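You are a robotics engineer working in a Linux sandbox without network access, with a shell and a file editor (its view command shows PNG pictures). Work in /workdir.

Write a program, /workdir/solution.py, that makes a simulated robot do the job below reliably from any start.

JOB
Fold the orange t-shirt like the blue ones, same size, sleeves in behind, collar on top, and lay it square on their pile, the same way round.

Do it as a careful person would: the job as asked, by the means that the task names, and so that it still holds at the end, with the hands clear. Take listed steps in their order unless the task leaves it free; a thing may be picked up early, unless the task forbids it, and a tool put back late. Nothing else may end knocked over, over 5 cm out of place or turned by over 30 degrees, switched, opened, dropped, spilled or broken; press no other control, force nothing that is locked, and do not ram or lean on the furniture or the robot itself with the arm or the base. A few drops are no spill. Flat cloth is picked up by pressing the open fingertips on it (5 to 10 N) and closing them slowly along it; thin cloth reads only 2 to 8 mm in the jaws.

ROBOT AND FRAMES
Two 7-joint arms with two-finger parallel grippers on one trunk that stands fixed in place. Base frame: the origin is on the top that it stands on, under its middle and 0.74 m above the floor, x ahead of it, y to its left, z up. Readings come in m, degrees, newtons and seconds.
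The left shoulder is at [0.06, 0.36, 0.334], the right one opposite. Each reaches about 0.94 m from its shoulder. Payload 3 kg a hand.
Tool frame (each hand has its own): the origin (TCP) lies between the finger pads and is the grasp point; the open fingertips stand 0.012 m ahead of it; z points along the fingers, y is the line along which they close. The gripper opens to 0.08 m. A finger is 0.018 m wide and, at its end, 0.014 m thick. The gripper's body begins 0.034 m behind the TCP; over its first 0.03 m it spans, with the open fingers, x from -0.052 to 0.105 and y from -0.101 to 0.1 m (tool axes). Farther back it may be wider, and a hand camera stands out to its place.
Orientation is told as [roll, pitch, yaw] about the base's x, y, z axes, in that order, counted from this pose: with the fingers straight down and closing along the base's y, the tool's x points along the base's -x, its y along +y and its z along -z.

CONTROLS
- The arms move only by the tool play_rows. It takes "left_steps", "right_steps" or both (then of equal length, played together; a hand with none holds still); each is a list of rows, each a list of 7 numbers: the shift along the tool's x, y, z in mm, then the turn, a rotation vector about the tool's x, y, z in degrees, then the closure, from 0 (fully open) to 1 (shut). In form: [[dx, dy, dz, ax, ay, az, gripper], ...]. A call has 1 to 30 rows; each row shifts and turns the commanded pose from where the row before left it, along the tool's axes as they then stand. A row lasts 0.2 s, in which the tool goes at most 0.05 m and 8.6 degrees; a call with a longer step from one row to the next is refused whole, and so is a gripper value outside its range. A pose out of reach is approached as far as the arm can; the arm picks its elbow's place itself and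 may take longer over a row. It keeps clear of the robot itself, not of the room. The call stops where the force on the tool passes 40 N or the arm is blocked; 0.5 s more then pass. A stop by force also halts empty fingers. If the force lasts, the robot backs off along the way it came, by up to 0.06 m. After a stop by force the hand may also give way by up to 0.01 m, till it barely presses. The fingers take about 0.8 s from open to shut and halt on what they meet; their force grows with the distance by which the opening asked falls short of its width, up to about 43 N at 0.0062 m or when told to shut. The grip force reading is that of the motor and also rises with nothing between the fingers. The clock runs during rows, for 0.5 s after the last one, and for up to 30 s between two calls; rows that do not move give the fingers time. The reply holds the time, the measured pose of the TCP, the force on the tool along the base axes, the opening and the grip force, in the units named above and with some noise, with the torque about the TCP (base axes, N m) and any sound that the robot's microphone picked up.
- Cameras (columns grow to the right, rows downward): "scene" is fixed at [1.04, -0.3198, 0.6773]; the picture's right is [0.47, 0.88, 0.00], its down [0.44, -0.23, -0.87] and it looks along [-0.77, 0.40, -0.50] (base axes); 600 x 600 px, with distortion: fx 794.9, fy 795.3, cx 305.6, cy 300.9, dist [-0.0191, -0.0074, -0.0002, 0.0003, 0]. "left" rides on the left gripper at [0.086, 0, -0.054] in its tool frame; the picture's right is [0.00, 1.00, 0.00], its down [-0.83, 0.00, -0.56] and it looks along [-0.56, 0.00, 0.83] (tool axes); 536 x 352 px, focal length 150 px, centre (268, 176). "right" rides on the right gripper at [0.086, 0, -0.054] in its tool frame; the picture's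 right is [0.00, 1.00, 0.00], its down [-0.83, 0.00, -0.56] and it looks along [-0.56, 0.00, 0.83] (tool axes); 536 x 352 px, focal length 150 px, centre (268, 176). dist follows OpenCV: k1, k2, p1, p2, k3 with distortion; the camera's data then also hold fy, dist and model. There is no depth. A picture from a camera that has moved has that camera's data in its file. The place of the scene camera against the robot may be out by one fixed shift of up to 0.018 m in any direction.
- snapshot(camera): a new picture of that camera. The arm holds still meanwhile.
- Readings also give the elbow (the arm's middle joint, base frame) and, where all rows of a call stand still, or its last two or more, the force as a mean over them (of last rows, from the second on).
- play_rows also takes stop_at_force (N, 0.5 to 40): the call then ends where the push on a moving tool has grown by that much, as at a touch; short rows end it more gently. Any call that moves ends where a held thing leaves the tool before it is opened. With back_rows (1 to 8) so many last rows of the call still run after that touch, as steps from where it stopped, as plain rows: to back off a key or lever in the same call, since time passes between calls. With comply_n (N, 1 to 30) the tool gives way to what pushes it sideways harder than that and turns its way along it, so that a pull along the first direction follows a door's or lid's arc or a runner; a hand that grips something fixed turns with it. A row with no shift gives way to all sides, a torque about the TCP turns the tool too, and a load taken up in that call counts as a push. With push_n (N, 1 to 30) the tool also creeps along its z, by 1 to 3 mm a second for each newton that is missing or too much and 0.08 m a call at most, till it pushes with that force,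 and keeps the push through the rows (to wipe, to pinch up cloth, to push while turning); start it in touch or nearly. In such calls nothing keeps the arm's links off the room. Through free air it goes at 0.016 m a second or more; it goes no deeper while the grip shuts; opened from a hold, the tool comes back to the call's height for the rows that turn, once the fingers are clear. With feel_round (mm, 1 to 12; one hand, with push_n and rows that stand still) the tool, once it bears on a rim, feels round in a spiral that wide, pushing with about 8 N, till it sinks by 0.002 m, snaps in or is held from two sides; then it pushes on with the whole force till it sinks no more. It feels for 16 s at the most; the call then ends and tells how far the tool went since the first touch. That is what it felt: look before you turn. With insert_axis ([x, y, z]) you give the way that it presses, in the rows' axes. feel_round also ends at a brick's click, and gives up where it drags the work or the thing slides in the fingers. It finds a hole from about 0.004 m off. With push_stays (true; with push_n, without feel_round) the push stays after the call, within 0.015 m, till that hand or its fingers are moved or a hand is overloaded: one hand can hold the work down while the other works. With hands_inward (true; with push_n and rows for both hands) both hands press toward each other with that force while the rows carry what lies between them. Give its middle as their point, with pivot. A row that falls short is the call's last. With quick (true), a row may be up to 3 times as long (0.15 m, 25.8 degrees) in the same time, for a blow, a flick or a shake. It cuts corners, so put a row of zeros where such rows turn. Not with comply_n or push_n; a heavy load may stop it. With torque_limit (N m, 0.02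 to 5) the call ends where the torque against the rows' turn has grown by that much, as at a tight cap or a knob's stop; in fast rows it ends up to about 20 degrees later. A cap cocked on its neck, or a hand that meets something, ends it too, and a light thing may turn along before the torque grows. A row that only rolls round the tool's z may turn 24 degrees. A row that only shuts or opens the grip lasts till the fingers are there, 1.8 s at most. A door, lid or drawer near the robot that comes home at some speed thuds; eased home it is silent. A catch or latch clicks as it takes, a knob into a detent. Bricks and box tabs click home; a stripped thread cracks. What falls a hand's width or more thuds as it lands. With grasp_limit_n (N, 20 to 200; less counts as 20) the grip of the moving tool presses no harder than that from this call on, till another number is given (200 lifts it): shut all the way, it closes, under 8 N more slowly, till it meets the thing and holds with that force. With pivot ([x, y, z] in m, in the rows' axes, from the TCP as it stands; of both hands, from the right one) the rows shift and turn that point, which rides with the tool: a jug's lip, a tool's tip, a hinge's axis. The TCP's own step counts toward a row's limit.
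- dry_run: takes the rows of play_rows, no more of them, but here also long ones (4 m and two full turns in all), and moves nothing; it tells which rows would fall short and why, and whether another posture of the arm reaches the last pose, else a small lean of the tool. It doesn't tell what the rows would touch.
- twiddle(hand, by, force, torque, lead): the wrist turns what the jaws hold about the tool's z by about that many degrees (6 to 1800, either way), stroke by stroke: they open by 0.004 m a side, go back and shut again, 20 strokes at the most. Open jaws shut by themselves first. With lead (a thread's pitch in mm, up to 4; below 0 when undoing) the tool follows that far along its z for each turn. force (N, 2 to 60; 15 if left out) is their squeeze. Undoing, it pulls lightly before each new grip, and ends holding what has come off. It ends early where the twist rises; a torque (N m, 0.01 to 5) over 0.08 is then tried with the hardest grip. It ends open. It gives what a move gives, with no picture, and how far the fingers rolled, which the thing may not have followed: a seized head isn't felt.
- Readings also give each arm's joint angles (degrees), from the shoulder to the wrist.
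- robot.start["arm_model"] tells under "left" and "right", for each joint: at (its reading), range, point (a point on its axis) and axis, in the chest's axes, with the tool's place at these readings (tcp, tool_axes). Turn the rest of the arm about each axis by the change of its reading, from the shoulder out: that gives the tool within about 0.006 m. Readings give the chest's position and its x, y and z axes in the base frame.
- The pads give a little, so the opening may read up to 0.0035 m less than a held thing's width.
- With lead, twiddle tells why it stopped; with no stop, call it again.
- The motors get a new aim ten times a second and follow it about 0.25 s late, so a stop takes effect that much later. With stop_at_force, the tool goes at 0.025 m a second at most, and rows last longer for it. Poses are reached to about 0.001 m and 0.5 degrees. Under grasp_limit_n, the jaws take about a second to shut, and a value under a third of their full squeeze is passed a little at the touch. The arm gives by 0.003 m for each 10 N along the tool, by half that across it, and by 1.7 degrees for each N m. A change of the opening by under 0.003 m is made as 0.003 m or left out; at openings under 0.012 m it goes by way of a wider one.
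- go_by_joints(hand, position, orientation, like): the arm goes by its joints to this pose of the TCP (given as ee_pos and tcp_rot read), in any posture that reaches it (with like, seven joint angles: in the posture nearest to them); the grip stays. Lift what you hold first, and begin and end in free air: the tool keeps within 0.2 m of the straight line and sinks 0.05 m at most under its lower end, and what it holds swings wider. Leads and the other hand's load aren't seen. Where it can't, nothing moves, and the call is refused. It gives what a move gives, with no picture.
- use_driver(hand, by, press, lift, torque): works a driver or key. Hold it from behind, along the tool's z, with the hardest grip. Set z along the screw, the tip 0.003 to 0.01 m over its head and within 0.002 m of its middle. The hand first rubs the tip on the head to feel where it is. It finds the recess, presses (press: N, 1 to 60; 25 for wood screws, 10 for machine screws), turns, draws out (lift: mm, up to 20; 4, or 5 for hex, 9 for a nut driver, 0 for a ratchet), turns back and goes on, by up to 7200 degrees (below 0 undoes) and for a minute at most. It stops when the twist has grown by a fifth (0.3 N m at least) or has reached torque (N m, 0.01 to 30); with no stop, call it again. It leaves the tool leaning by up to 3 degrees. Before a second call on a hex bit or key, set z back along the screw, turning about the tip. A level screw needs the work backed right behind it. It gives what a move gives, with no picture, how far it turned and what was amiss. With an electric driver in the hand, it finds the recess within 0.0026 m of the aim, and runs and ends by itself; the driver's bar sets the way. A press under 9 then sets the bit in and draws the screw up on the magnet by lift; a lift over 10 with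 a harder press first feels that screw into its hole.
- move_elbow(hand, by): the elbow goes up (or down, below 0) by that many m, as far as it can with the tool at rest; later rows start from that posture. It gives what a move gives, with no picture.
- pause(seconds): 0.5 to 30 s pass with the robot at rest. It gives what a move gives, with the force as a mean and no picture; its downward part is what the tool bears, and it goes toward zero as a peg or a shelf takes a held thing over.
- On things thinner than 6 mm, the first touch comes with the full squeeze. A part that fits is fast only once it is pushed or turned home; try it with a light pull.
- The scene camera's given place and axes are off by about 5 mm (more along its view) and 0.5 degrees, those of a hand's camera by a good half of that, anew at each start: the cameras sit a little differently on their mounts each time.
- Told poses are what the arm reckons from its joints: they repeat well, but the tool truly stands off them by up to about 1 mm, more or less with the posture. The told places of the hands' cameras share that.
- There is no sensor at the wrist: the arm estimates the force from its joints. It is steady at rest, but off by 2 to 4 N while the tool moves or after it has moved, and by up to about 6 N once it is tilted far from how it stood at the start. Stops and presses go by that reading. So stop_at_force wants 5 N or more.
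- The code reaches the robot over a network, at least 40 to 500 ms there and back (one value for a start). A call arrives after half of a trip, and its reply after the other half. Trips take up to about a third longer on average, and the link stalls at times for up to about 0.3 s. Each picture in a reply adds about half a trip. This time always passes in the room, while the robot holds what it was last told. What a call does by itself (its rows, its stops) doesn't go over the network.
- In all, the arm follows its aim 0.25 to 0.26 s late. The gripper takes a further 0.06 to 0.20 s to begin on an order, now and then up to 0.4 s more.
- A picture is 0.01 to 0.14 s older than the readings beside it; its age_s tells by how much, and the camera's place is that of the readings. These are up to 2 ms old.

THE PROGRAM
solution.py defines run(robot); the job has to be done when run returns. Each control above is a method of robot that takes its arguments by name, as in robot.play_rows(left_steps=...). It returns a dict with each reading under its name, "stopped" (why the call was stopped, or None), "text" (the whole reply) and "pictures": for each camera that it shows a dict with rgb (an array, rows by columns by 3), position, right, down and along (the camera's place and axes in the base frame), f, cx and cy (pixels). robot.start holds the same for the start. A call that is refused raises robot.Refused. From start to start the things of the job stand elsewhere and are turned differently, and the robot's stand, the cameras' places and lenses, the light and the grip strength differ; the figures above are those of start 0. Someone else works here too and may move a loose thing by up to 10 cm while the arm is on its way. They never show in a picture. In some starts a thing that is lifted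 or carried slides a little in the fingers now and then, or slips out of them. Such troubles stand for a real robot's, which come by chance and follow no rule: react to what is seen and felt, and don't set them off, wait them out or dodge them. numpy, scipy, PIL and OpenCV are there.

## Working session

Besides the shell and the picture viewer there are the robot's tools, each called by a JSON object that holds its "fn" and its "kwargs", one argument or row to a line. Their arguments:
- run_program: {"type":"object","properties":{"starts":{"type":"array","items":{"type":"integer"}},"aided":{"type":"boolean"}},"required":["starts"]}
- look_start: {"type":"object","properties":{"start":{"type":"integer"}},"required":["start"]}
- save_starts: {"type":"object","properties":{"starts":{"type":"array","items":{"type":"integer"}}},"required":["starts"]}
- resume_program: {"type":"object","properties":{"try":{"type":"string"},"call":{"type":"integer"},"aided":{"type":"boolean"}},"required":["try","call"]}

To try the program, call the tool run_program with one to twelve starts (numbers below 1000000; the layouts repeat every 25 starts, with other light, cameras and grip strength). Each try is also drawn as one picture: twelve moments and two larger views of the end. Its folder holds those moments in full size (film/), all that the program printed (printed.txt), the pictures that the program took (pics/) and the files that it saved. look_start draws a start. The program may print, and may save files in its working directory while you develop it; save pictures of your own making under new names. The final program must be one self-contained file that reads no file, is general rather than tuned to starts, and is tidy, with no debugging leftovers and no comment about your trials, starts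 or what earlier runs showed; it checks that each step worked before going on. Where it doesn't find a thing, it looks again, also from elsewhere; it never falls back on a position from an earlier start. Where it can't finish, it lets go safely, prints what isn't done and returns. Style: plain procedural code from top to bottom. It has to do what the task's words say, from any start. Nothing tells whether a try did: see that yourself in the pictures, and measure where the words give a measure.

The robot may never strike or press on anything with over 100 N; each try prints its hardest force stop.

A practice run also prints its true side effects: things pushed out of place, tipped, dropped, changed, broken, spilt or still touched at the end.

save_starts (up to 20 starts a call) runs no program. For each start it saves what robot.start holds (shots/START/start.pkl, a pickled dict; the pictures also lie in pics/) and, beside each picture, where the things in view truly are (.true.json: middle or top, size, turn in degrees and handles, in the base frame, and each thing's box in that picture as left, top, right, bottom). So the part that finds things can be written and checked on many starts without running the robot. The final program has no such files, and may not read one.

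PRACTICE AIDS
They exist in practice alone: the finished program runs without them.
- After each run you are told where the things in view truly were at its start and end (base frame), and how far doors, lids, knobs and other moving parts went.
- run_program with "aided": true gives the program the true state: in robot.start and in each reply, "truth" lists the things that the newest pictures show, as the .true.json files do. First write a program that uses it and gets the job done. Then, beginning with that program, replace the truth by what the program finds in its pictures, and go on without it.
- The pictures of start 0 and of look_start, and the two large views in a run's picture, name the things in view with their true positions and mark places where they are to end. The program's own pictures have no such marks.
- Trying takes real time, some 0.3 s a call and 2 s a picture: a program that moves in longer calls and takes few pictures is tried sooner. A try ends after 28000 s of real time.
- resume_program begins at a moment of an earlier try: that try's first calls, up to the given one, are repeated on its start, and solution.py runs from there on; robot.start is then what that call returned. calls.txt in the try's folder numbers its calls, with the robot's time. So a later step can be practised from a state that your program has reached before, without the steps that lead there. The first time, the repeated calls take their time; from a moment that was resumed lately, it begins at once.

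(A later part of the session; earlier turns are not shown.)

```bash
cd /workdir/src; cat p1_see.py p3_spread.py
```

```text
# ---------------------------------------------------------------- pictures as maps

def sample(image, xy):
    cells = (np.asarray(xy, float) - CORNER) / CELL
    return ndimage.map_coordinates(image, np.moveaxis(cells, -1, 0), output=float, order=1, mode="nearest")


def depth_in(mask):
    """Distance to the mask's border: positive inside it, negative outside."""
    inside, outside = (cv2.distanceTransform(m.astype(np.uint8), cv2.DIST_L2, 5) for m in (mask, ~mask))
    return CELL * np.where(mask, inside - 0.5, 0.5 - outside)


def outline(mask):
    contours = cv2.findContours(mask.astype(np.uint8), cv2.RETR_EXTERNAL, cv2.CHAIN_APPROX_NONE)[0]
    return CORNER + CELL * max(contours, key=cv2.contourArea)[:, 0, ::-1]


def area(mask):
    return mask.sum() * CELL ** 2


def largest(mask):
    labels, count = ndimage.label(ndimage.binary_opening(mask, iterations=1))
    if not count:
        return np.zeros_like(mask)
    return ndimage.binary_fill_holes(labels == 1 + np.argmax(np.bincount(labels.ravel())[1:]))


def redraw(picture, height):
    """A hand camera's picture as a map of a surface at this height, and where that map is good."""
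    rays = np.dstack([GRID, np.broadcast_to(height, GRID.shape[:2])]) - picture["position"]
    ahead = np.maximum(rays @ picture["along"], 1e-3)
    column = picture["cx"] + picture["f"] * (rays @ picture["right"]) / ahead
    row = picture["cy"] + picture["f"] * (rays @ picture["down"]) / ahead
    rgb = cv2.remap(np.float32(picture["rgb"]), np.float32(column), np.float32(row), cv2.INTER_LINEAR)
    aside, low = np.abs(column - picture["cx"]) / picture["f"], (row - picture["cy"]) / picture["f"]
    clear_of_fingers = (low < 0.26) | ((aside < 4.1 * picture["opening"]) & (low < 0.78))
    seen = clear_of_fingers & (row > 1) & (column > 1) & (column < picture["rgb"].shape[1] - 2)
    return cv2.GaussianBlur(rgb, (0, 0), 0.7), seen


def excess(rgb, first, second):
    return (rgb[..., first] - rgb[..., second]) / (rgb[..., first] + rgb[..., second] + 1)


def is_orange(rgb):
    return (excess(rgb, 0, 1) > 0.14) & (excess(rgb, 0, 2) > 0.3)


def is_blue(rgb):
    return (excess(rgb, 2, 0) > 0.16) & (excess(rgb, 2, 1) > 0.04)


def lines_in(rgb, fine, coarse):
    """How strongly seams or wrinkles between these two widths, in cells, show at each place."""
    shade = np.log(rgb.sum(-1) + 1)
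    return np.abs(cv2.GaussianBlur(shade, (0, 0), fine) - cv2.GaussianBlur(shade, (0, 0), coarse))


def beyond(frame, length, width, xy):
    """Distance from the outline of a rectangle round a frame: positive outside it, negative inside."""
    out = np.abs(local(frame, xy)) - [length / 2, width / 2]
    return np.linalg.norm(np.maximum(out, 0), axis=-1) + np.minimum(out.max(-1), 0)


def box(mask, near):
    """The rectangle that fits the mask's outline: its middle's frame, headed nearest to near, length and width."""
    rim = outline(mask)
    middle, sides, turn = cv2.minAreaRect(np.float32(rim * 1000))
    start = np.r_[np.array(middle) / 1000, turn, np.array(sides) / 1000 - 0.006]
    fit = optimize.least_squares(lambda x: beyond(x[:3], x[3], x[4], rim), start, loss="soft_l1", f_scale=0.002,
                                 x_scale=[1, 1, 500, 1, 1]).x
    quarters = round((near - fit[2]) / 90)
    length, width = np.roll(fit[3:], quarters) + CELL
    return fit[:3] + [0, 0, 90 * quarters], length, width


def bounds(mask, angle):
    """The smallest rectangle with this heading that holds the mask: its middle's frame, length and width."""
    frame = np.r_[0, 0, angle]
    rim = local(frame, outline(mask))
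    return np.r_[place(frame, (rim.min(0) + rim.max(0)) / 2), angle], *(np.ptp(rim, axis=0) + CELL)


# ---------------------------------------------------------------- finding things

def find_table(picture):
    """The frame on the table's front edge that is nearest to the robot, headed across the table."""
    rgb, seen = redraw(picture, 0.0)
    grey = rgb.sum(-1)
    grain = cv2.GaussianBlur(np.abs(grey - cv2.GaussianBlur(grey, (0, 0), 4)), (0, 0), 2) / (grey + 1)
    green = excess(rgb, 1, 0)
    ground = seen & ~ndimage.binary_dilation(is_orange(rgb) | is_blue(rgb), iterations=10)
    along, across = np.arange(-0.3, 0.6, 0.01), np.arange(0.004, 0.03, 0.004)

    def contrast(edge):
        frame = np.r_[edge[0] * unit(edge[1]), edge[1] + 180]
        inner, outer = (place(frame, np.stack(np.meshgrid(side * across, along), -1)) for side in (1, -1))
        good = (sample(ground, inner) > 0.9) & (sample(ground, outer) > 0.9)
        step = sample(green, inner) - sample(green, outer) + sample(grain, outer) - sample(grain, inner)
        return np.sum(np.clip(step, -0.08, 0.08) * good) / good.size

    rough = max(itertools.product(np.arange(0.25, 0.55, 0.02), range(-70, -19, 5)), key=contrast)
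    fine = max(itertools.product(rough[0] + np.arange(-0.02, 0.021, 0.003), rough[1] + np.arange(-4, 4.1)), key=contrast)
    if contrast(fine) < 0.015:
        return None
    return np.r_[fine[0] * unit(fine[1]), fine[1] + 180]


def find_pile(picture):
    """The pile's frame, headed toward its collar, with its length and width; None if not seen whole."""
    rgb, seen = redraw(picture, PILE_TOP - 0.004)
    mask = largest(is_blue(rgb) & seen)
    if area(mask) < 0.02 or (ndimage.binary_dilation(mask, iterations=2) & ~seen).any():
        return None
    frame, length, width = box(mask, 0)
    frame, length, width = bounds(mask, frame[2] + 90 * (width > length))
    rim = local(frame, outline(mask))
    lines = lines_in(rgb, 1, 3)
    inner = (depth_in(mask) > 0.016)
    ab = local(frame, GRID)
    signs = []
    for end in (1, -1):
        reach = [(end * rim[np.abs(np.abs(rim[:, 1]) - b) < 0.008, 0]).max() for b in (0, width / 4)]
        collar = inner & (end * ab[..., 0] > length / 2 - 0.075) & (np.abs(ab[..., 1]) < width / 3)
        signs.append((reach[1] - reach[0]) / 0.006 + np.log(lines[collar].mean()) / 0.4)
        log("pile end", reach[1] - reach[0], lines[collar].mean() * 100)  # DEBUG
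    if signs[1] > signs[0]:
        frame[2] += 180
    return {"frame": frame, "length": length + 0.008, "width": width + 0.003}


def off_pile(xy):
    """Distance from the pile's outline: positive outside it, negative on top of it."""
    pile = world["pile"]
    return beyond(pile["frame"], pile["length"], pile["width"], xy)


def pile_has_moved(picture, leeway):
    rgb, seen = redraw(picture, PILE_TOP)
    return area(largest(is_blue(rgb) & seen) & (off_pile(GRID) > leeway)) > 0.0015


def surface(xy):
    """Height of what a cloth lies on: the table, or the pile with the slope that cloth takes round it."""
    return PILE_TOP * np.clip(1 - off_pile(xy) / 0.03, 0, 1)


def find_shirt(picture, height):
    """The shirt's mask and the middle of its white print, if that shows; None if no shirt is seen."""
    rgb, seen = redraw(picture, height)
    orange = is_orange(rgb) & seen & (GRID[..., 0] > -0.04)
    mask = largest(ndimage.binary_closing(orange, iterations=2))
    if area(mask) < 0.008:
        return None
    pale = (rgb[..., 2] > 0.62 * rgb[..., 0]) & (rgb[..., 0] > 0.8 * np.median(rgb[mask & orange, 0]))
    white = pale & (depth_in(mask) > 0.008)
    return {"mask": mask, "print": GRID[white].mean(0) if area(white) > 0.0003 else None, "wrinkles": lines_in(rgb, 1.5, 5),
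            "whole": not (ndimage.binary_dilation(mask, iterations=2) & ~seen).any()}


def fit_flat(mask, turns=range(15, 375, 30), sides=(1, -1)):
    """The frame of the flat shirt that fits the mask best, and the share of its outline that agrees.

    Only the given sides of the shirt are taken to lie open.
    """
    depth = depth_in(mask)
    half = np.vstack([along_path([BODY[0], BODY[1], (0.2, HALF_WIDTH)]), along_path(BODY[3:])])
    edges = np.vstack([(half if side in sides else half[half[:, 1] < 0.06]) * [1, side] for side in (1, -1)])
    armholes = np.vstack([along_path(BODY[2:4]) * [1, side] for side in sides])

    def misfit(x):
        return np.r_[sample(depth, place(x[:3], edges * x[3:])),
                     np.minimum(sample(depth, place(x[:3], armholes * x[3:])), 0), 0.2 * (x[3:] - 1)]

    middle = GRID[mask].mean(0)
    limits = ([-2, -2, -720, 0.9, 0.9], [2, 2, 720, 1.03, 1.03])
    starts = [np.r_[place(np.r_[middle, turn], (-0.21, -0.04 * sum(sides))), turn, 0.97, 0.98] for turn in turns]
    fits = [optimize.least_squares(misfit, start, bounds=limits, loss="soft_l1", f_scale=0.004,
                                   x_scale=[1, 1, 300, 3, 3], max_nfev=25) for start in starts]
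    best = min(fits, key=lambda fit: fit.cost)
    log("flat fit", best.x, float(np.mean(np.abs(best.fun[:len(edges)]) < 0.012)), best.cost * 1000)  # DEBUG
    return np.r_[best.x[:2], best.x[2] % 360], np.mean(np.abs(best.fun[:len(edges)]) < 0.012)


def follow_collar(strip, mask):
    """The frame at the top of a strip, now that its collar end has been drawn to where the mask shows it."""
    frame = strip["frame"]
    rim = local(frame, outline(strip["mask"]))
    rim -= [rim[:, 0].max(), 0]
    start = np.r_[place(frame, (local(frame, outline(mask))[:, 0].max(), 0)), frame[2]]
    depth, top = depth_in(mask), rim[rim[:, 0] > -0.15]
    return optimize.least_squares(lambda x: sample(depth, place(x, top)), start, loss="soft_l1", f_scale=0.002,
                                  x_scale=[1, 1, 300]).x


def corners(mask):
    hull = cv2.convexHull(np.float32(outline(mask) * 1000))
    return cv2.approxPolyDP(hull, 8, True)[:, 0].astype(float) / 1000


def hem_score(shirt, first, second):
    """How much the edge between two corners looks like the hem: straight, with the body behind it."""
    width = np.linalg.norm(second - first)
    marks = [] if shirt["print"] is None else [np.linalg.norm(shirt["print"] - c) for c in (first, second)]
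    if not 0.22 < width < 0.35 or min(marks, default=1) < 0.21:
        return 0.0
    ab = np.stack(np.meshgrid(np.arange(-0.05, 0.18, 0.005), np.arange(-0.23, 0.23, 0.005)), -1)
    model = (ab[..., 0] > 0) & (np.abs(ab[..., 1]) < width / 2)
    best = 0.0
    for side, skew in itertools.product((90, -90), (-0.5, -0.25, 0, 0.25, 0.5)):
        frame = np.r_[(first + second) / 2, heading(second - first) + side]
        cloth = sample(shirt["mask"], place(frame, ab + ab[..., :1] * [0, skew])) > 0.5
        best = max(best, (cloth & model).sum() / (cloth | model).sum())
    return best


def pinch_spot(mask, corner, other, inset):
    """Where to close on a corner: a little toward the other one, on the cloth's edge or amid a narrow tip."""
    frame = np.r_[place(np.r_[corner, heading(other - corner)], (inset, 0)), heading(other - corner) + 90]
    low, high = np.nan_to_num(span(mask, frame, 0, -0.045, 0.046))
    shift = (low + high) / 2
    if high > 0.044 and low > -0.03:
        shift = low + inset / 5
    if low < -0.044 and high < 0.03:
        shift = high - inset / 5
    return place(frame, (shift, 0))


def span(mask, frame, b, low, high):
    """From where to where the cloth reaches along the line b of a frame, between a = low and a = high."""
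    a = np.arange(low, high, 0.001)
    cloth = a[sample(mask, place(frame, np.c_[a, np.full_like(a, b)])) > 0.5]
    return (cloth[0], cloth[-1]) if len(cloth) else (np.nan, np.nan)


def side_at(mask, frame, a, side):
    """How far the cloth reaches out to this side (1 right, -1 left) of a frame at the place a."""
    return span(mask, np.r_[place(frame, (a, 0)), frame[2] - 90 * side], 0, -0.05, 0.3)[1]


# ---------------------------------------------------------------- spreading the shirt

def free_lane(reach, across):
    """How far along the table a thing may lie that reaches so far toward the pile at these places across it."""
    along = np.arange(0.1, 0.33 + reach, 0.005)
    blocked = off_pile(on_table(*np.meshgrid(along, across))).min(0) <= 0
    return along[np.argmax(blocked)] - reach if blocked.any() else 0.33


def choose_corners(shirt, flat, last):
    """The best corners for the right and the left hand to lift the shirt by, and the kind of hold; last is the one before."""
    rim, across = outline(shirt["mask"]), world["table"][2]
    choices = []
    if flat is not None:
        ab = local(flat, rim)
        hem = {side: rim[np.argmax(side * ab[:, 1] - ab[:, 0])] for side in (1, -1)}
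        facing = flat[2] if shirt["print"] is not None else flat[2] + 180
        if abs(wrap(facing - across)) < 45:
            side = 1 if abs(wrap(flat[2] - across)) < 90 else -1
            choices.append((3, hem[side], rim[np.argmax(side * ab[:, 1] + 0.6 * ab[:, 0])], "side"))
        choices.append((2, hem[1], hem[-1], "hem"))
    if last == "diagonal":
        ab = local(world["table"], rim)
        choices.append((3, rim[np.argmin(ab.sum(1))], rim[np.argmax(ab @ [1, -0.6])], "side"))
    for first, second in itertools.combinations(corners(shirt["mask"]), 2):
        just_held = last == "tips" and local(world["table"], [first, second])[:, 0].min() < 0.1
        score = hem_score(shirt, first, second) - 0.3 * just_held
        if score > (0.5 if last else 0.66) and area(shirt["mask"]) > (0.04 if last else 0.05):
            choices.append((1 + score, first, second, "hem"))
        choices.append((np.linalg.norm(second - first), first, second, "tips"))
    choices.sort(key=lambda choice: -choice[0])
    log("choices", *[np.r_[c[0], c[1], c[2]] for c in choices[:3]])  # DEBUG
    for _, first, second, hold in choices:
        right, left = (first, second) if (second - first) @ unit(95) > 0 else (second, first)
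        if np.linalg.norm(left - right) > 0.2 and 8 < heading(left - right) < 165:
            return right, left, hold
    return None, None, None


def corner_poses(hand, mask, corner, toward, inset, along):
    """Touch poses on a corner, a little toward another place; along is the heading from the right hand to the left."""
    spots = [pinch_spot(mask, corner, toward, inset + more) for more in (0, 0.01, 0.02)]
    spots = [spot + np.clip(0.01 - local(world["table"], spot)[0], 0, 0.03) * unit(world["table"][2]) for spot in spots]
    return touch_poses(hand, spots, along - 180 * (hand == "left"), 0.055, (0, 10, -10, 20, -20, 30, -30), (0, 20, -20, 40, -40))


def draw_to(frame, goal):
    """Slide the flat shirt with both hands till its frame lies at goal."""
    def arrived(pose):
        return changed(pose, place(goal, local(frame, pose[:2])), turn=goal[2] - frame[2])

    options, b = {}, 0.04 if local(frame, goal[:2])[1] > 0.02 else -0.035
    for hand, places, yaw in (("left", (0.26, 0.28, 0.24), frame[2] - 180), ("right", (0.065, 0.05), frame[2])):
        poses = touch_poses(hand, [place(frame, (a, b)) for a in places], yaw, 0.04, (0, 10, -10, 20, -20), (0,))
        options[hand] = [pose for pose in poses if min(room(hand, p) for p in np.linspace(pose, arrived(pose), 7)) >= 0]
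    low = come_over(options)
    log("draw", low)  # DEBUG
    if low:
        slide(low, [{hand: arrived(pose) for hand, pose in low.items()}], 0.008)


def innermost(mask):
    return GRID[np.unravel_index(np.argmax(depth_in(mask)), mask.shape)]


def push_into_the_open(shirt):
    """Slide the heap with one hand toward the place where both get at it best."""
    spot = innermost(shirt["mask"] & (off_pile(GRID) > 0.02))
    shift = on_table(free_lane(0.17, (0.1, 0.2, 0.3)), 0.16) - GRID[shirt["mask"]].mean(0)
    shift *= min(1, 0.12 / np.linalg.norm(shift))
    log("PUSH", spot, shift)  # DEBUG
    low = come_over({"right": touch_poses("right", [spot], 90, 0.06, (0, 10, -10))})
    if low:
        slide(low, [{"right": changed(low["right"], spot + shift)}], 0.016)


def cramped(low, width):
    """Whether the hands have to take corners that lie width apart too far inside them; leaning hands grip worse."""
    leaning = max(np.linalg.norm(pose[4:6]) for pose in low.values()) > 15
    return width - np.linalg.norm((low["left"] - low["right"])[:2]) > (0.048 if leaning else 0.057)


def stretch(middle, along, gap, z):
    """Draw the hands apart till the cloth between them is just taut; give their distance."""
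    def pull():
        return (np.array(world["reply"]["right_wrist_force"]) - world["reply"]["left_wrist_force"])[:2] @ unit(along)

    slack = np.clip(pull(), -2, 2)
    while gap < 0.5 and holding(HANDS):
        gap += 0.016
        if not move([both(middle, along, gap, z)]):
            break
        log("pull", gap, pull() - slack)  # DEBUG
        if pull() - slack > 6:
            return gap - 0.008
    return gap


def lay_out(hold):
    """Lift what the hands hold, pull it taut and trail it across the table to the front edge.

    Held by two tips, the shirt only needs to show its lower end, which is laid beside the pile.
    Give the kind of hold that it turned out to be.
    """
    across = world["table"][2]
    grasp, gap, _ = grasp_frame()
    middle, gap, high = on_table(0.27, 0.2), max(0.2, gap - 0.005), 0.5
    rise(0.13)
    swing = np.linspace(np.r_[grasp[:2], wrap(grasp[2], 185), 0.13], np.r_[middle, across, high], 7)
    move([both(point[:2], point[2] - 90, gap, point[3]) for point in swing[1:]])
    gap = stretch(middle, across - 90, gap, high)
    scene("hang")  # DEBUG
    if not holding(HANDS) or twisted("left", 100):
        put_down()
        return "lost"
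    hold = "diagonal" if hold == "tips" and gap > 0.4 else hold
    if hold == "tips":
        lane = max(free_lane(0.21, (0.1, 0.15, 0.2, 0.25)), gap / 2 + 0.02)
        way = [(0.31, 0.47), (0.28, 0.4), (0.15, 0.27), (0.05, 0.19), (0.075, 0.13), (0.07, 0.07)]
    else:
        lane = max(free_lane(0.26, np.arange(0.1, 0.41, 0.05)), 0.295, gap / 2 + 0.13)
        way = [(0.48, 0.455), (0.445, 0.4), (0.255, 0.215), (0.036, 0.021)]
    frame = np.r_[on_table(lane, 0), across]
    log("lane", float(lane), hold, gap)  # DEBUG
    start = np.linspace(np.r_[middle, high], np.r_[place(frame, (way[0][0], 0)), way[0][1]], 9)
    move([both(point[:2], across - 90, gap, point[2]) for point in start[1:]])
    scene("start")  # DEBUG
    carry(frame, gap, way)
    put_down(0.05)
    return hold


def put_down(opening=0.04):
    """Let go of the shirt; if it still hangs high, one hand first trails it down beside the pile."""
    high = [hand for hand in HANDS if carrying(hand) and world[hand][2] > 0.11]
    if high:
        hand, other = HANDS[::-1] if "right" in high else HANDS
        move([{other: changed(world[other], grip=0)}])
        step_aside(other)
        lane = free_lane(0.15, (0.1, 0.2, 0.3))
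        way = [(world[hand][:2], max(0.3, world[hand][2])), (on_table(0.3, 0.2), 0.55)]
        way += [(on_table(lane, across), z) for across, z in ((0.33, 0.47), (0.3, 0.4), (0.17, 0.27), (0.08, 0.18), (0.1, 0.07))]
        move([{hand: reaching(hand, xy, z, world[hand][3])} for xy, z in way])
    let_go(opening)


def pass_to(taker):
    """Let the shirt hang from the other hand, trail its lowest part on the table and take it there; tell whether that worked."""
    holder = OTHER[taker]
    if carrying(taker):
        move([{taker: raised(taker, world[taker], 0.08)}])
        let_go(hands=[taker])
    rise()
    step_aside(taker)
    ends = {"left": on_table(min(0.29, free_lane(0.08, (0.15, 0.2, 0.25, 0.3))), 0.25), "right": on_table(0.1, 0.15)}
    along = heading(ends["left"] - ends["right"])
    yaw, way = along - 180 * (holder == "left"), unit(heading(ends[taker] - ends[holder]))
    for high, low in ((0.56, 0.26), (0.32, 0.1)):
        stops = [(on_table(0.22, 0.2), 0.3), (ends[taker], high), (ends[taker], high), (ends[holder] - 0.05 * way, low)]
        move([{holder: reaching(holder, xy, z, yaw)} for xy, z in stops[:2]])
        world["robot"].pause(seconds=1.5)
        scene("hung")  # DEBUG
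        move([{holder: reaching(holder, xy, z, yaw)} for xy, z in stops[2:]], step=0.03)
        world["tag"] = "tip"  # DEBUG
        shirt = find_shirt(look(taker, ends[taker] + 0.08 * way, 0.33), surface(GRID) + 0.004)
        scene("trailed")  # DEBUG
        if not holding([holder]):
            return False
        tip = max(outline(shirt["mask"]), key=lambda xy: xy @ way) if shirt else world[holder][:2]
        log("tip", taker, tip, float((tip - world[holder][:2]) @ way))  # DEBUG
        if (tip - world[holder][:2]) @ way > 0.15:
            low = come_over({taker: corner_poses(taker, shirt["mask"], tip, world[holder][:2], 0.018, along)})
            log("taker", low)  # DEBUG
            return low is not None and pinch(low)
        step_aside(taker)
    return False


def shake_out(shirt, by_middle):
    """Pass the shirt from hand to hand by its lowest point, so that its folds fall open, and lay it down by two far corners."""
    mask = shirt["mask"]
    for hand, takers in (("right", HANDS * 2), ("left", ("right",) + HANDS)):
        poses = touch_poses(hand, [innermost(mask)], 90 if hand == "right" else -90, 0.045) if by_middle else [
            pose for tip in corners(mask) for pose in corner_poses(hand, mask, tip, innermost(mask), 0.025, 90)[:3]]
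        low = come_over({hand: poses})
        log("shake", low)  # DEBUG
        if low and pinch(low, 5.0, 0.012):
            if all(pass_to(taker) for taker in takers):
                return lay_out("tips")
            put_down()
            break
    return "lost"


def roughness(shirt, frame):
    """How far the shirt's body is from lying flat, by its wrinkles, hem width and length: up to 1 is good."""
    mask, ab = shirt["mask"], local(frame, GRID)
    body = (np.abs(ab - [0.145, 0]) < [0.105, 0.13]).all(-1) & (depth_in(mask) > 0.016) & (off_pile(GRID) > 0.05)
    hem, length = sum(side_at(mask, frame, 0.04, side) for side in (1, -1)), np.ptp(span(mask, frame, 0, -0.1, 0.5))
    log("rough", float(shirt["wrinkles"][body].mean()), float(hem), float(length))  # DEBUG
    return max(shirt["wrinkles"][body].mean() / 0.0212, 1 + max(0.29 - hem, 0.39 - length) / 0.05)


def spread(tangled):
    """Lay the shirt flat on its front with the hem at the table's edge; give what is seen, with its frame."""
    last, lays, rough_lays, shakes, misses, checked = None, 0, 0, 0, 0, False
    while world["reply"]["clock"] < TIME_LIMIT:
        world["tag"] = "spread"  # DEBUG
        shirt = look_at_shirt(on_table(0.29, 0.23))
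        if shirt is None:
            return None
        frame, agreed = fit_flat(shirt["mask"])
        log("shirt", area(shirt["mask"]), shirt["print"], frame, float(agreed))  # DEBUG
        upright = agreed > 0.74 and area(shirt["mask"]) > 0.102 and abs(wrap(frame[2] - world["table"][2])) < 20
        if upright and shirt["print"] is None and not tangled:
            near, near_agreed = fit_flat(shirt["mask"], [frame[2]], (-1,))
            log("near half", near, float(near_agreed))  # DEBUG
            if near_agreed > 0.88 and roughness(shirt, near) < 1 + 0.12 * min(rough_lays, 3):
                return dict(shirt, frame=near)
            rough_lays += 1

        right, left, hold = choose_corners(shirt, frame if agreed > 0.8 else None, last)
        if tangled or lays > 5 or misses > 2 or hold is None or (last and hold == "tips"):
            last, lays, shakes, misses, tangled = shake_out(shirt, shakes % 2 == 0), 0, shakes + 1, 0, False
            continue
        inset = 0.021 + 0.01 * max(0, misses - 1)
        low = come_over({hand: corner_poses(hand, shirt["mask"], corner, other, inset, heading(left - right))
                         for hand, corner, other in (("left", left, right), ("right", right, left))})
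        log("spots", right, left, hold, low)  # DEBUG
        world["tag"] = "raw_hover"  # DEBUG
        if low is None and area(shirt["mask"]) > 0.09 and abs(wrap(frame[2] - world["table"][2])) < 20:
            draw_to(frame, np.r_[place(frame, (0.01, -0.07)), frame[2]])
            misses += 1
        elif low is None or (not last and not misses and cramped(low, np.linalg.norm(left - right))):
            push_into_the_open(shirt)
            misses += 1
        elif not (checked or still_there(shirt, low)):
            checked = True
        elif pinch(low):
            last, lays, misses, checked = lay_out(hold), lays + 1, 0, False
        else:
            misses += 1
    return None
```

```bash
cd /workdir/src; cat p2_move.py; cd ..; grep -h "END" runs/069_start*/log.txt 2>/dev/null || grep -r "END proud" runs/069* | head -20
```

```text
# ---------------------------------------------------------------- moving the arms
# A pose is [x, y, z, yaw, lean toward x, lean toward y, closure]; a stage holds a pose for one or both hands.

def on_table(along, across):
    """Base coordinates of a place along the table from the robot, and across it from the front edge."""
    return place(world["table"], np.stack([across, along], -1))


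def closure(opening):
    return 1 - opening / 0.08


def axes(pose):
    lean = Rotation.from_rotvec([-pose[5], pose[4], 0], degrees=True)
    return (lean * Rotation.from_euler("z", pose[3], degrees=True)).as_matrix() @ DOWN


def take_measured_pose(hand):
    turn = Rotation.from_euler("xyz", world["reply"][hand + "_tcp_rot"], degrees=True)
    up = turn.apply([0, 0, 1])
    lean = unit(heading(up)) * np.degrees(np.arccos(min(up[2], 1.0)))
    yaw = heading((Rotation.from_rotvec([lean[1], -lean[0], 0], degrees=True) * turn).apply([1, 0, 0]))
    world[hand] = np.r_[world["reply"][hand + "_ee_pos"], wrap(yaw, world[hand][3]), lean, world[hand][6]]


def arm_line(hand, pose):
    """Hand, flange, wrist and elbow of an arm that keeps its elbow up."""
    fingers = axes(pose)[:, 2]
    flange = pose[:3] - 0.207 * fingers - SHOULDER[hand]
    out = np.r_[unit(heading(flange)), 0]
    offset = out - (out @ fingers) * fingers
    wrist = flange - 0.088 * offset / np.linalg.norm(offset)
    reach = np.linalg.norm(wrist)
    bend = np.arccos(np.clip((0.3266 ** 2 + reach ** 2 - 0.3928 ** 2) / (2 * 0.3266 * reach), -1, 1))
    tilt = np.arctan2(wrist @ out, wrist[2]) - bend
    elbow = 0.3266 * (np.sin(tilt) * out + [0, 0, np.cos(tilt)])
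    return SHOULDER[hand] + np.array([flange + 0.03 * fingers, flange, wrist, elbow])


def behind(elbow):
    """How far the left elbow stands behind its shoulder, toward the wall."""
    return (elbow - SHOULDER["left"])[:2] @ unit(world["table"][2])


def room(hand, pose):
    """How far the arm is from being folded up or stretched, and the left elbow from the wall behind it."""
    wrist, elbow = arm_line(hand, pose)[2:]
    reach = np.linalg.norm(wrist - SHOULDER[hand])
    return min(reach - 0.25, 0.70 - reach, 0.09 - behind(elbow) if hand == "left" else 1)


def between_arms(stage):
    """The least distance between the middle lines of both arms, less what their thick parts need more."""
    lines = {hand: arm_line(hand, stage.get(hand, world[hand])) for hand in HANDS}
    left, right = (np.vstack([line[:2], np.linspace(line[2], line[3], 9), np.linspace(line[3], SHOULDER[hand], 6)])
                   for hand, line in lines.items())
    more = np.r_[0, 0, np.full(15, FOREARM)]
    return np.min(np.linalg.norm(left[:, None] - right, axis=-1) - more[:, None] - more)


def lowest(pose, opening=0.055):
    """The lowest height of the TCP at which neither fingers nor hand bear on the table or the pile."""
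    tips = [(x, y, 0.012) for x in (-0.009, 0.009) for y in np.linspace(-1, 1, 5) * (opening / 2 + 0.016)]
    parts = np.vstack([tips, UNDERSIDE]) @ axes(pose).T
    over_pile = off_pile(pose[:2] + parts[:, :2]) < 0.012 if "pile" in world else 0
    return np.max(PILE_TOP * over_pile - parts[:, 2]) + 0.0015


def reaching(hand, xy, z, yaw, grip=1, lean=(0, 0)):
    """The pose at this place, clear of the pile, that leans no more than the arm needs."""
    out = np.asarray(xy) - SHOULDER[hand][:2]
    way = unit(heading(out)) * (1 if np.linalg.norm(out) < 0.6 else -1)
    poses = [np.r_[xy, z, yaw, lean + more * way, grip] for more in range(0, 52, 2)]
    pose = next((pose for pose in poses if room(hand, pose) >= 0), max(poses, key=lambda pose: room(hand, pose)))
    return changed(pose, z=max(z, lowest(pose) + 0.006))


def eased(stage):
    """The stage with the hands leaning no more than it takes to reach and to keep the arms apart."""
    start = {hand: reaching(hand, pose[:2], pose[2], pose[3], pose[6], pose[4:6]) for hand, pose in stage.items()}
    if len(stage) == 1 or between_arms(start) > APART:
        return start

    def leaning(leans):
        return {hand: np.r_[pose[:4], lean, pose[6]] for hand, lean in zip(HANDS, leans.reshape(2, 2)) for pose in [start[hand]]}

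    def faults(leans):
        poses = leaning(leans)
        lacking = [APART + 0.003 - between_arms(poses)] + [-room(hand, pose) for hand, pose in poses.items()]
        lacking += [lowest(pose) + 0.003 - pose[2] for pose in poses.values()]
        return np.r_[(leans - np.r_[stage["left"][4:6], stage["right"][4:6]]) / 30, 300 * np.maximum(lacking, 0)]

    poses = leaning(optimize.least_squares(faults, np.r_[start["left"][4:6], start["right"][4:6]], x_scale=10, max_nfev=25).x)
    return {hand: changed(pose, z=max(pose[2], lowest(pose) + 0.002)) for hand, pose in poses.items()}


def changed(pose, xy=None, z=None, grip=None, turn=0):
    return np.r_[pose[:2] if xy is None else xy, pose[2] if z is None else z, pose[3] + turn, pose[4:6],
                 pose[6] if grip is None else grip]


def as_rows(path):
    steps = {}
    for hand in path[0]:
        poses = [world[hand]] + [stage[hand] for stage in path]
        steps[hand + "_steps"] = [
            np.r_[1000 * axes(old).T @ (new - old)[:3], Rotation.from_matrix(axes(old).T @ axes(new)).as_rotvec(degrees=True),
                  np.clip(new[6], 0, 1)].tolist() for old, new in zip(poses, poses[1:])]
    return steps


def divide(stages, step):
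    """The stages cut into rows."""
    now = {hand: world[hand] for hand in HANDS if any(hand in stage for stage in stages)}
    path = []
    for stage in stages:
        change = {hand: stage.get(hand, now[hand]) - now[hand] for hand in now}
        count = max(max(np.linalg.norm(c[:3]) / step, (abs(c[3]) + np.linalg.norm(c[4:6])) / 8.41) for c in change.values())
        count = max(1, int(np.ceil(count)))
        path += [{hand: now[hand] + change[hand] * (k + 1) / count for hand in now} for k in range(count)]
        now = path[-1]
    return path


def in_reach(stages):
    path = divide(stages, 0.2)
    path = path[(len(path) - 1) % 2::2] if len(path) > 30 else path
    try:
        text = world["robot"].dry_run(**as_rows(path[:30]))["text"]
    except world["robot"].Refused:
        return False
    log("dry", text[:230])  # DEBUG
    return "fall short" not in text


def safe_rows(path):
    """How many of these rows may be played in one go: only a few while the left elbow is near the wall.

    An elbow that has swung toward the wall is first raised back over its arm.
    """
    if "left" not in path[0]:
        return len(path)
    back = np.array([behind(arm_line("left", stage["left"])[3]) for stage in [world] + path])
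    near = np.flatnonzero(back > 0.04)
    if not len(near) or near[0] > 3:
        return near[0] - 1 if len(near) else len(path)
    for limit in (max(0.1, back[0] + 0.02), 0.147, 0.147):
        if behind(world["reply"]["left_elbow"]) > limit:
            world["reply"] = world["robot"].move_elbow(hand="left", by=0.2)
            log("ELBOW", world["reply"]["left_elbow"], world["reply"]["left_joint angles"])  # DEBUG
    count = int((0.18 - behind(world["reply"]["left_elbow"])) / 0.03)
    return min(len(path), max(count, int(back[1] < back[0] + 0.002)))


def move(stages, step=0.045):
    """Go through the stages in straight lines, as nearly as the arms can; tell whether the last was reached."""
    path, shortfalls = divide(stages, step), 0
    while path:
        count = safe_rows(path[:30])
        if count == 0:
            log("ABORT for elbow")  # DEBUG
            return False
        reply = world["reply"] = world["robot"].play_rows(**as_rows(path[:count]))
        world.update(path[count - 1])
        log("move t", reply["clock"], *[(h[0], reply[h + "_ee_pos"], np.round(world[h][3:6]).tolist(), reply[h + "_wrist_force"], reply[h + "_opening"]) for h in path[0]], "elb %.2f/%.2f" % (reply["left_elbow"][1] - reply["left_elbow"][0], 0.3 + 1.414 * behind(arm_line("left", world["left"])[3])), "j", *[np.round(reply[h + "_joint angles"]).astype(int)[[0, 1, 2, 6]].tolist() for h in HANDS], "ap %.3f" % between_arms(world), [l for l in reply["text"].split("\n") if not l.startswith(("left_", "right_", "chest", "clock", "left joints", "right joints", "hardest", "stops so"))])  # DEBUG
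        astray = max(np.linalg.norm(reply[hand + "_ee_pos"] - world[hand][:3]) for hand in path[0])
        if reply["stopped"] or "out of reach" in reply["text"] or astray > 0.012:
            for hand in path[0]:
                take_measured_pose(hand)
            misses = [max(np.linalg.norm((stage[hand] - world[hand])[:3]) for hand in stage) for stage in path[:count]]
            path, shortfalls = divide(path[np.argmin(misses) + 1:], 0.048), shortfalls + 1
            only_short = "out of reach" in reply["text"] and "leant" not in reply["text"]
            if not only_short or shortfalls > 8 or min(misses) > (0.028 if path else 0.012):
                log("ABORT")  # DEBUG
                return False
        else:
            path = path[count:]
    return True


def rise(height=0.12):
    low = [hand for hand in HANDS if world[hand][2] < height]
    if low:
        move([{hand: raised(hand, world[hand], height) for hand in low}])


def photo(hand):
    picture = dict(world["robot"].snapshot(camera=hand)["pictures"][hand])
    picture["opening"] = world["reply"][hand + "_opening"]
    world["n"] = world.get("n", 0) + 1  # DEBUG
    pickle.dump({"pic": picture, "table": world["table"], "pile": world.get("pile")}, open("v%03d_%s_%s.pkl" % (world["n"], hand, world.get("tag", "")), "wb"))  # DEBUG
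    log("photo", world["n"], hand, world.get("tag", ""))  # DEBUG
    return picture


def scene(tag):  # DEBUG
    world["n"] = world.get("n", 0) + 1  # DEBUG
    pickle.dump({"pic": dict(world["robot"].snapshot(camera="scene")["pictures"]["scene"])}, open("v%03d_scene_%s.pkl" % (world["n"], tag), "wb"))  # DEBUG
# DEBUG
# DEBUG
def twisted(hand, limit=55):
    return abs(world["reply"][hand + "_joint angles"][2]) > limit


def untwist(hand, pose):
    """Go to the pose by the joints, in the posture with the upper arm not turned about itself."""
    mirror = -1 if hand == "left" else 1
    shoulder = mirror * heading(pose[:2] - SHOULDER[hand][:2])
    turn = Rotation.from_matrix(axes(pose) @ DOWN).as_euler("xyz", degrees=True)
    try:
        world["reply"] = world["robot"].go_by_joints(hand=hand, position=pose[:3].tolist(), orientation=turn.tolist(),
                                                     like=[shoulder, 25, 0, 90, 0, 65, shoulder - mirror * pose[3]])
    except world["robot"].Refused:
        log("REFUSED")  # DEBUG
        return
    take_measured_pose(hand)
    log("UNWIND", hand, world["reply"]["clock"], world["reply"][hand + "_joint angles"], world["reply"]["stopped"])  # DEBUG


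def step_aside(hand):
    """Take an empty hand out of the other's way and view."""
    if carrying(hand):
        return
    along, across, turn = (0.84, 0.22, 225) if hand == "left" else (0.2, -0.38, 45)
    pose = np.r_[on_table(along, across), 0.33, world["table"][2] - turn, 0, 0, 0]
    if np.linalg.norm((pose - world[hand])[:3]) > 0.01:
        move([{hand: pose}])
    if twisted(hand):
        untwist(hand, pose)


def look(hand, xy, height):
    """A picture from this height straight above xy, or from as near to that as the arm gets."""
    rise()
    step_aside(OTHER[hand])
    if twisted(hand):
        step_aside(hand)
    yaw = world["table"][2] - (0 if hand == "right" else 225)
    poses = [np.r_[spot + 0.062 * unit(yaw), height - 0.08, yaw, 20 * unit(yaw), 0]
             for spot in np.linspace(xy, on_table(0.3, 0.15), 11)]
    move([{hand: max(poses, key=lambda pose: min(0, room(hand, pose), between_arms({hand: pose}) - APART))}])
    return photo(hand)


def look_at_pile():
    """Find the pile anew; tell whether it was found."""
    spots = [world["pile"]["frame"][:2]] if "pile" in world else []
    for spot in spots + [on_table(along, 0.25) for along in (0.55, 0.7, 0.4)]:
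        for _ in range(2):
            picture = look("left", spot, 0.4)
            pile = find_pile(picture)
            covered = pile and any(pile[side] < world.get("pile", pile)[side] - 0.015 for side in ("length", "width"))
            if pile and not covered and np.linalg.norm(pile["frame"][:2] - spot) < 0.08:
                world["pile"] = pile
                log("pile", pile["frame"], pile["length"], pile["width"])  # DEBUG
                return True
            rgb, seen = redraw(picture, PILE_TOP)
            blue = largest(is_blue(rgb) & seen)
            if area(blue) < 0.003:
                break
            spot = GRID[blue].mean(0)
    return False


def look_at_shirt(spot, height=0.5, thickness=0.004):
    """The shirt seen whole from above: first from over spot, then from elsewhere; None if it is not found."""
    for spot in [spot] + [on_table(along, 0.22) for along in (0.3, 0.5, 0.15)]:
        for _ in range(2):
            picture = look("right", spot, height)
            if pile_has_moved(picture, 0.035):
                log("PILE MOVED")  # DEBUG
                look_at_pile()
            shirt = find_shirt(picture, surface(GRID) + thickness)
            if shirt is None:
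                break
            if shirt["whole"]:
                return shirt
            spot, height = GRID[shirt["mask"]].mean(0), 0.53
    return None


# ---------------------------------------------------------------- touching the cloth

def touch_poses(hand, spots, yaw, opening, leans=(0, 10, -10, 20), turns=(0, 20, -20), tilt=(0, 0)):
    """The poses, best first, in which both fingertips would bear on the table or both on top of the pile."""
    found = []
    for (rank, xy), turn, lean in itertools.product(enumerate(spots), turns, leans):
        pose = np.r_[xy, 0, yaw + turn, lean * unit(yaw + turn) + tilt, closure(opening)]
        pose[2] = lowest(pose, opening)
        on_top = off_pile(xy + np.outer([1, -1], unit(yaw + turn + 90)) * (opening / 2 + 0.007)).max() < -0.008
        gaping = pose[2] - PILE_TOP * on_top > 0.017 + 0.0008 * np.linalg.norm(tilt)
        if gaping or local(world["table"], xy)[0] < 0.008 or np.linalg.norm(xy) < 0.08:
            continue
        if min(room(hand, pose), room(hand, changed(pose, z=pose[2] + 0.04))) > -0.004:
            found.append((rank + abs(turn) / 15 + abs(lean) / 12, pose))
    return [pose for _, pose in sorted(found, key=lambda entry: entry[0])]


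def raised(hand, pose, z):
    return reaching(hand, pose[:2], z, pose[3], pose[6], pose[4:6])


def arms_clear(low):
    """Whether the arms keep apart in these touch poses; one that works alone must be free to rise there as well."""
    lifts = (0, 0.1, 0.2) if len(low) == 1 else (0,)
    return all(between_arms({hand: changed(pose, z=pose[2] + lift) for hand, pose in low.items()}) > APART for lift in lifts)


def come_over(options):
    """Bring the hands over the first of their touch poses that the arms can reach together, and give these."""
    rise()
    for hand in HANDS:
        if hand not in options or twisted(hand):
            step_aside(hand)
    pairs = sorted(itertools.product(*(enumerate(poses) for poses in options.values())), key=lambda pair: sum(k for k, _ in pair))
    pairs = (dict(zip(options, (pose for _, pose in pair))) for pair in pairs[:2000])
    pairs = list(itertools.islice(filter(arms_clear, pairs), 12))
    if not pairs:
        return None
    high = eased({hand: changed(pose, z=0.17) for hand, pose in pairs[0].items()})
    for hand in HANDS[::-1]:
        if hand in high:
            move([{hand: high[hand]}])
    if "left" in high and twisted("left", 90):
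        untwist("left", high["left"])
    for low in pairs:
        over = eased({hand: changed(pose, z=pose[2] + 0.09) for hand, pose in low.items()})
        if in_reach([over, low]):
            return low if move([over]) else None
    return None


def press(low, force, thickness):
    """Sink in small steps till each hand bears on the cloth with this force or is at its lowest."""
    move([{hand: changed(pose, z=pose[2] + thickness + above) for hand, pose in low.items()} for above in (0.035, 0.02, 0.01)])
    free = {hand: world["reply"][hand + "_wrist_force"][2] for hand in low}
    left_to_go = {hand: world["reply"][hand + "_ee_pos"][2] - pose[2] for hand, pose in low.items()}
    sink = {hand: left_to_go[hand] - thickness for hand in low}
    while sink:
        move([{hand: changed(world[hand], z=world[hand][2] - by) for hand, by in sink.items()}], step=0.005)
        left_to_go = {hand: left_to_go[hand] - by for hand, by in sink.items()}
        sink = {hand: min(0.002, rest) for hand, rest in left_to_go.items()
                if rest > 0.0005 and world["reply"][hand + "_wrist_force"][2] - free[hand] < force}
        if world["reply"]["stopped"]:
            sink = {hand: by for hand, by in sink.items() if hand + " hand" not in world["reply"]["text"]}


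def holding(hands):
    return all(world["reply"][hand + "_opening"] > 0.0009 for hand in hands)


def carrying(hand):
    return world[hand][6] > 0.9 and holding([hand])


def let_go(opening=0.05, hands=HANDS):
    shut = [hand for hand in hands if world[hand][6] > closure(opening)]
    if shut:
        move([{hand: changed(world[hand], grip=closure(opening)) for hand in shut}])


def still_there(shirt, low):
    """Whether the hands over their spots see the cloth as it was seen before."""
    for hand, pose in low.items():
        rgb, seen = redraw(photo(hand), surface(GRID) + 0.006)
        near = seen & (np.linalg.norm(GRID - pose[:2], axis=-1) < 0.045)
        now, before = is_orange(rgb) & near, shirt["mask"] & near
        log("still there", hand, float((now & before).sum() / max(1, (now | before).sum())))  # DEBUG
        if (now & before).sum() < 0.5 * (now | before).sum():
            return False
    return True


def pinch(low, force=4.0, thickness=0.003):
    """Pick up the cloth under the hands; a hand that gets none tries once more, harder. Tell whether all hold it."""
    hands = list(low)
    for _ in range(2):
        press(low, force, thickness)
        for _ in range(3):
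            if move([{hand: changed(world[hand], grip=1) for hand in low}]):
                break
            move([{hand: changed(world[hand], z=world[hand][2] + 0.001, grip=closure(0.03)) for hand in low}])
        low = {hand: changed(pose, z=pose[2] - 0.001) for hand, pose in low.items()
               if not holding([hand]) or world["reply"][hand + "_opening"] > 0.025}
        if not low:
            return True
        force += 3
        log("MISSED", *low)  # DEBUG
    let_go(hands=hands)
    return False


def slide(low, stages, thickness):
    """Press the open hands on the cloth and push it through the stages, at the height where they bear on it."""
    press(low, 3.0, thickness)
    move([{hand: changed(pose, z=world[hand][2]) for hand, pose in stage.items()} for stage in stages], step=0.02)


def both(middle, along, gap, z, splay=(0, 0), tilt=0):
    """A stage with the shut hands gap apart round middle; along is the heading from the right to the left."""
    way, lean = unit(along), tilt * unit(along - 90)
    return eased({"left": np.r_[middle + gap / 2 * way, z, along - 180, lean + splay[0] * way, 1],
                  "right": np.r_[middle - gap / 2 * way, z, along, lean - splay[1] * way, 1]})


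def grasp_frame():
    """The frame between the hands, with the left one on its right, their distance and their outward leans."""
    line = (world["left"] - world["right"])[:2]
    splay = world["left"][4:6] @ unit(heading(line)), -world["right"][4:6] @ unit(heading(line))
    return np.r_[(world["left"] + world["right"])[:2] / 2, heading(line) + 90], np.linalg.norm(line), splay


def carry(frame, gap, way, splay=(0, 0), step=0.035, tilt=0):
    """Take both hands along a way of points (a, z) on the axis of a frame, the left hand on the frame's right."""
    points = np.vstack([along_path(way, step - 0.001), way[-1]])[1:]
    return move([both(place(frame, (a, 0)), frame[2] - 90, gap, z, splay, tilt) for a, z in points])
END proud [-0.007, 0.001, 0.017, -0.004] box [-0.014, 0.002] -4.074 0.22 0.174 out 0.009 print [-0.03, -0.003]
END proud [0.007, -0.002, -0.001, -0.004] box [0.001, 0.002] 0.556 0.219 0.172 out 0.007 print [-0.029, -0.017]
END proud [0.01, 0.011, 0.003, 0.006] box [-0.0, 0.004] 3.893 0.22 0.186 out 0.011 print [-0.031, 0.013]
END proud [-0.001, 0.002, 0.009, -0.004] box [-0.01, 0.003] 1.676 0.22 0.175 out 0.01 print [-0.032, 0.005]
END proud [0.011, 0.012, 0.005, -0.0] box [0.002, 0.005] -1.741 0.233 0.182 out 0.008 print [-0.027, -0.015]
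END proud [0.017, 0.002, 0.001, 0.008] box [0.006, -0.004] 2.254 0.234 0.182 out 0.008 print [-0.033, -0.015]
END proud [0.01, -0.005, 0.01, 0.011] box [-0.003, -0.008] 0.594 0.237 0.184 out 0.008 print [-0.027, 0.006]
END proud [-0.006, 0.003, 0.007, 0.017] box [-0.012, -0.005] 2.452 0.21 0.193 out 0.01 print [-0.035, 0.004]
END proud [-0.003, 0.006, 0.008, 0.007] box [-0.008, 0.002] -2.336 0.223 0.188 out 0.008 print [-0.036, 0.007]
END proud [0.013, 0.006, 0.009, 0.02] box [-0.001, -0.004] 2.577 0.236 0.186 out 0.013 print [-0.02, 0.001]
END proud [-0.012, 0.003, 0.015, 0.006] box [-0.019, -0.001] 0.291 0.217 0.182 out 0.012 print [-0.033, -0.017]
```

```bash
cd /workdir; H=0.24 FLOW=1 python3 dev/close.py 069 "_first|_near|_strip|_out|_packet|_turned|_end" 400 4 196; grep -v "^move\|^dry" runs/069_start196/log.txt | tail -70 | cut -c1-260
```

```text
held True
photo 23 right first
reach -1 0.095 0.0
reach -1 0.096 0.0
draw {'l': [0.267, 0.07, 0.014, -43.576, 0.0, 0.0, 0.5], 'r': [0.408, -0.064, 0.014, 136.424, 0.0, 0.0, 0.5]}
photo 24 right near
flat fit [0.372, -0.16, 132.547, 0.984, 1.014] 1.0 0.593
near edge [0.074, 0.082, 0.088, 0.09] [0.372, -0.16, 132.547] 1.0 lane 0.165 off [[-0.01, -0.015], [-0.01, -0.001]]
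STEP fold_far_side 286.0
reach 1 0.164 0.078
reach 1 0.234 0.09
sleeve 1 0.234 [0.314, 0.214]
side 1 {'r': 0.074} {'r': [0.454, -0.044, 0.014, 132.547, 0.0, 0.0, 0.5]}
photo 25 right raw_fold
more right -0.011 [0.03, 0.049] 0.012
held True
photo 26 right strip
reach 1 0.12 0.067
reach 1 0.209 0.086
sleeve 1 0.21 [0.311, 0.19]
side 1 {'r': 0.092} {'r': [0.29, 0.211, 0.014, 152.547, 0.0, 0.0, 0.5]}
photo 27 right raw_fold
more right -0.015 [0.329, 0.009] -0.001
held True
UNWIND right 349.2 [-12.7, 14.3, 9.6, 100.3, -2.6, 65.8, -92.4] None
photo 28 right strip
reach 1 0.14 0.067
reach 1 0.087 0.082
side 1 {'r': 0.085} {'r': [0.442, -0.049, 0.014, 132.547, 0.0, 0.0, 0.5]}
photo 29 right raw_fold
more right -0.008 [0.034, 0.084] 0.013
held True
photo 30 right strip
reach 1 0.112 0.055
reach 1 0.09 0.078
edges [[0.046, 0.064, 0.074, 0.079, 0.081], [0.108, 0.107, 0.09, 0.087, 0.084]]
box [0.242, -0.0, 138.008] 0.417 0.166 out 0.013 in -0.015 [0.435, 0.178]
STEP move_out 375.9
out [-0.02, -0.043] 138.008
draw {'l': [0.235, 0.059, 0.014, -41.992, 0.0, 0.0, 0.5], 'r': [0.38, -0.071, 0.014, 138.008, 0.0, 0.0, 0.5]}
photo 31 right out
box [0.267, 0.048, 136.241] 0.412 0.168 out 0.013 in -0.016 [0.429, 0.179]
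out [-0.003, 0.002] 136.241
STEP fold_in_half 404.9
half {'l': [0.461, -0.041, 0.016, -133.759, 3.881, 0.438, 0.375], 'r': [0.369, -0.137, 0.017, 46.241, -6.494, -10.396, 0.375]}
photo 32 left up
photo 33 right up
top [0.272, -0.005] 2.71
photo 34 left loop
photo 35 right loop
crease [-0.234, -0.231] -0.037 0.001
UNWIND left 445.1 [-13.7, 20.8, 4.7, 90.6, -1.9, 68.7, -98.6] None
photo 36 right packet
final crease [-0.204, -0.211]
box [0.298, 0.025, 137.223] 0.207 0.169 out 0.008 in -0.012 [0.221, 0.18]
STEP turn_round 448.6
photo 37 right turned
box [0.33, -0.018, -42.247] 0.209 0.17 out 0.007 in -0.013 [0.22, 0.18]
STEP lay_on_pile 473.9
UNWIND right 484.0 [-12.0, 14.2, 9.0, 100.3, -2.7, 65.7, -92.0] None
photo 38 left pile
pile end -0.001 0.6238847
pile end 0.009 1.9631121
pile [0.447, 0.208, 151.525] 0.223 0.183
stack {'l': [0.31, 0.091, 0.016, -132.247, 0.166, 3.902, 0.25], 'r': [0.22, -0.009, 0.017, 47.753, -9.919, -7.202, 0.25]}
reach 0.13
UNWIND right 530.9 [-12.7, 14.4, 9.6, 100.1, -2.5, 65.9, -92.5] None
photo 39 left end
END proud [0.013, 0.006, 0.009, 0.02] box [-0.001, -0.004] 2.577 0.236 0.186 out 0.013 print [-0.02, 0.001]
RESULT None 533.4
```

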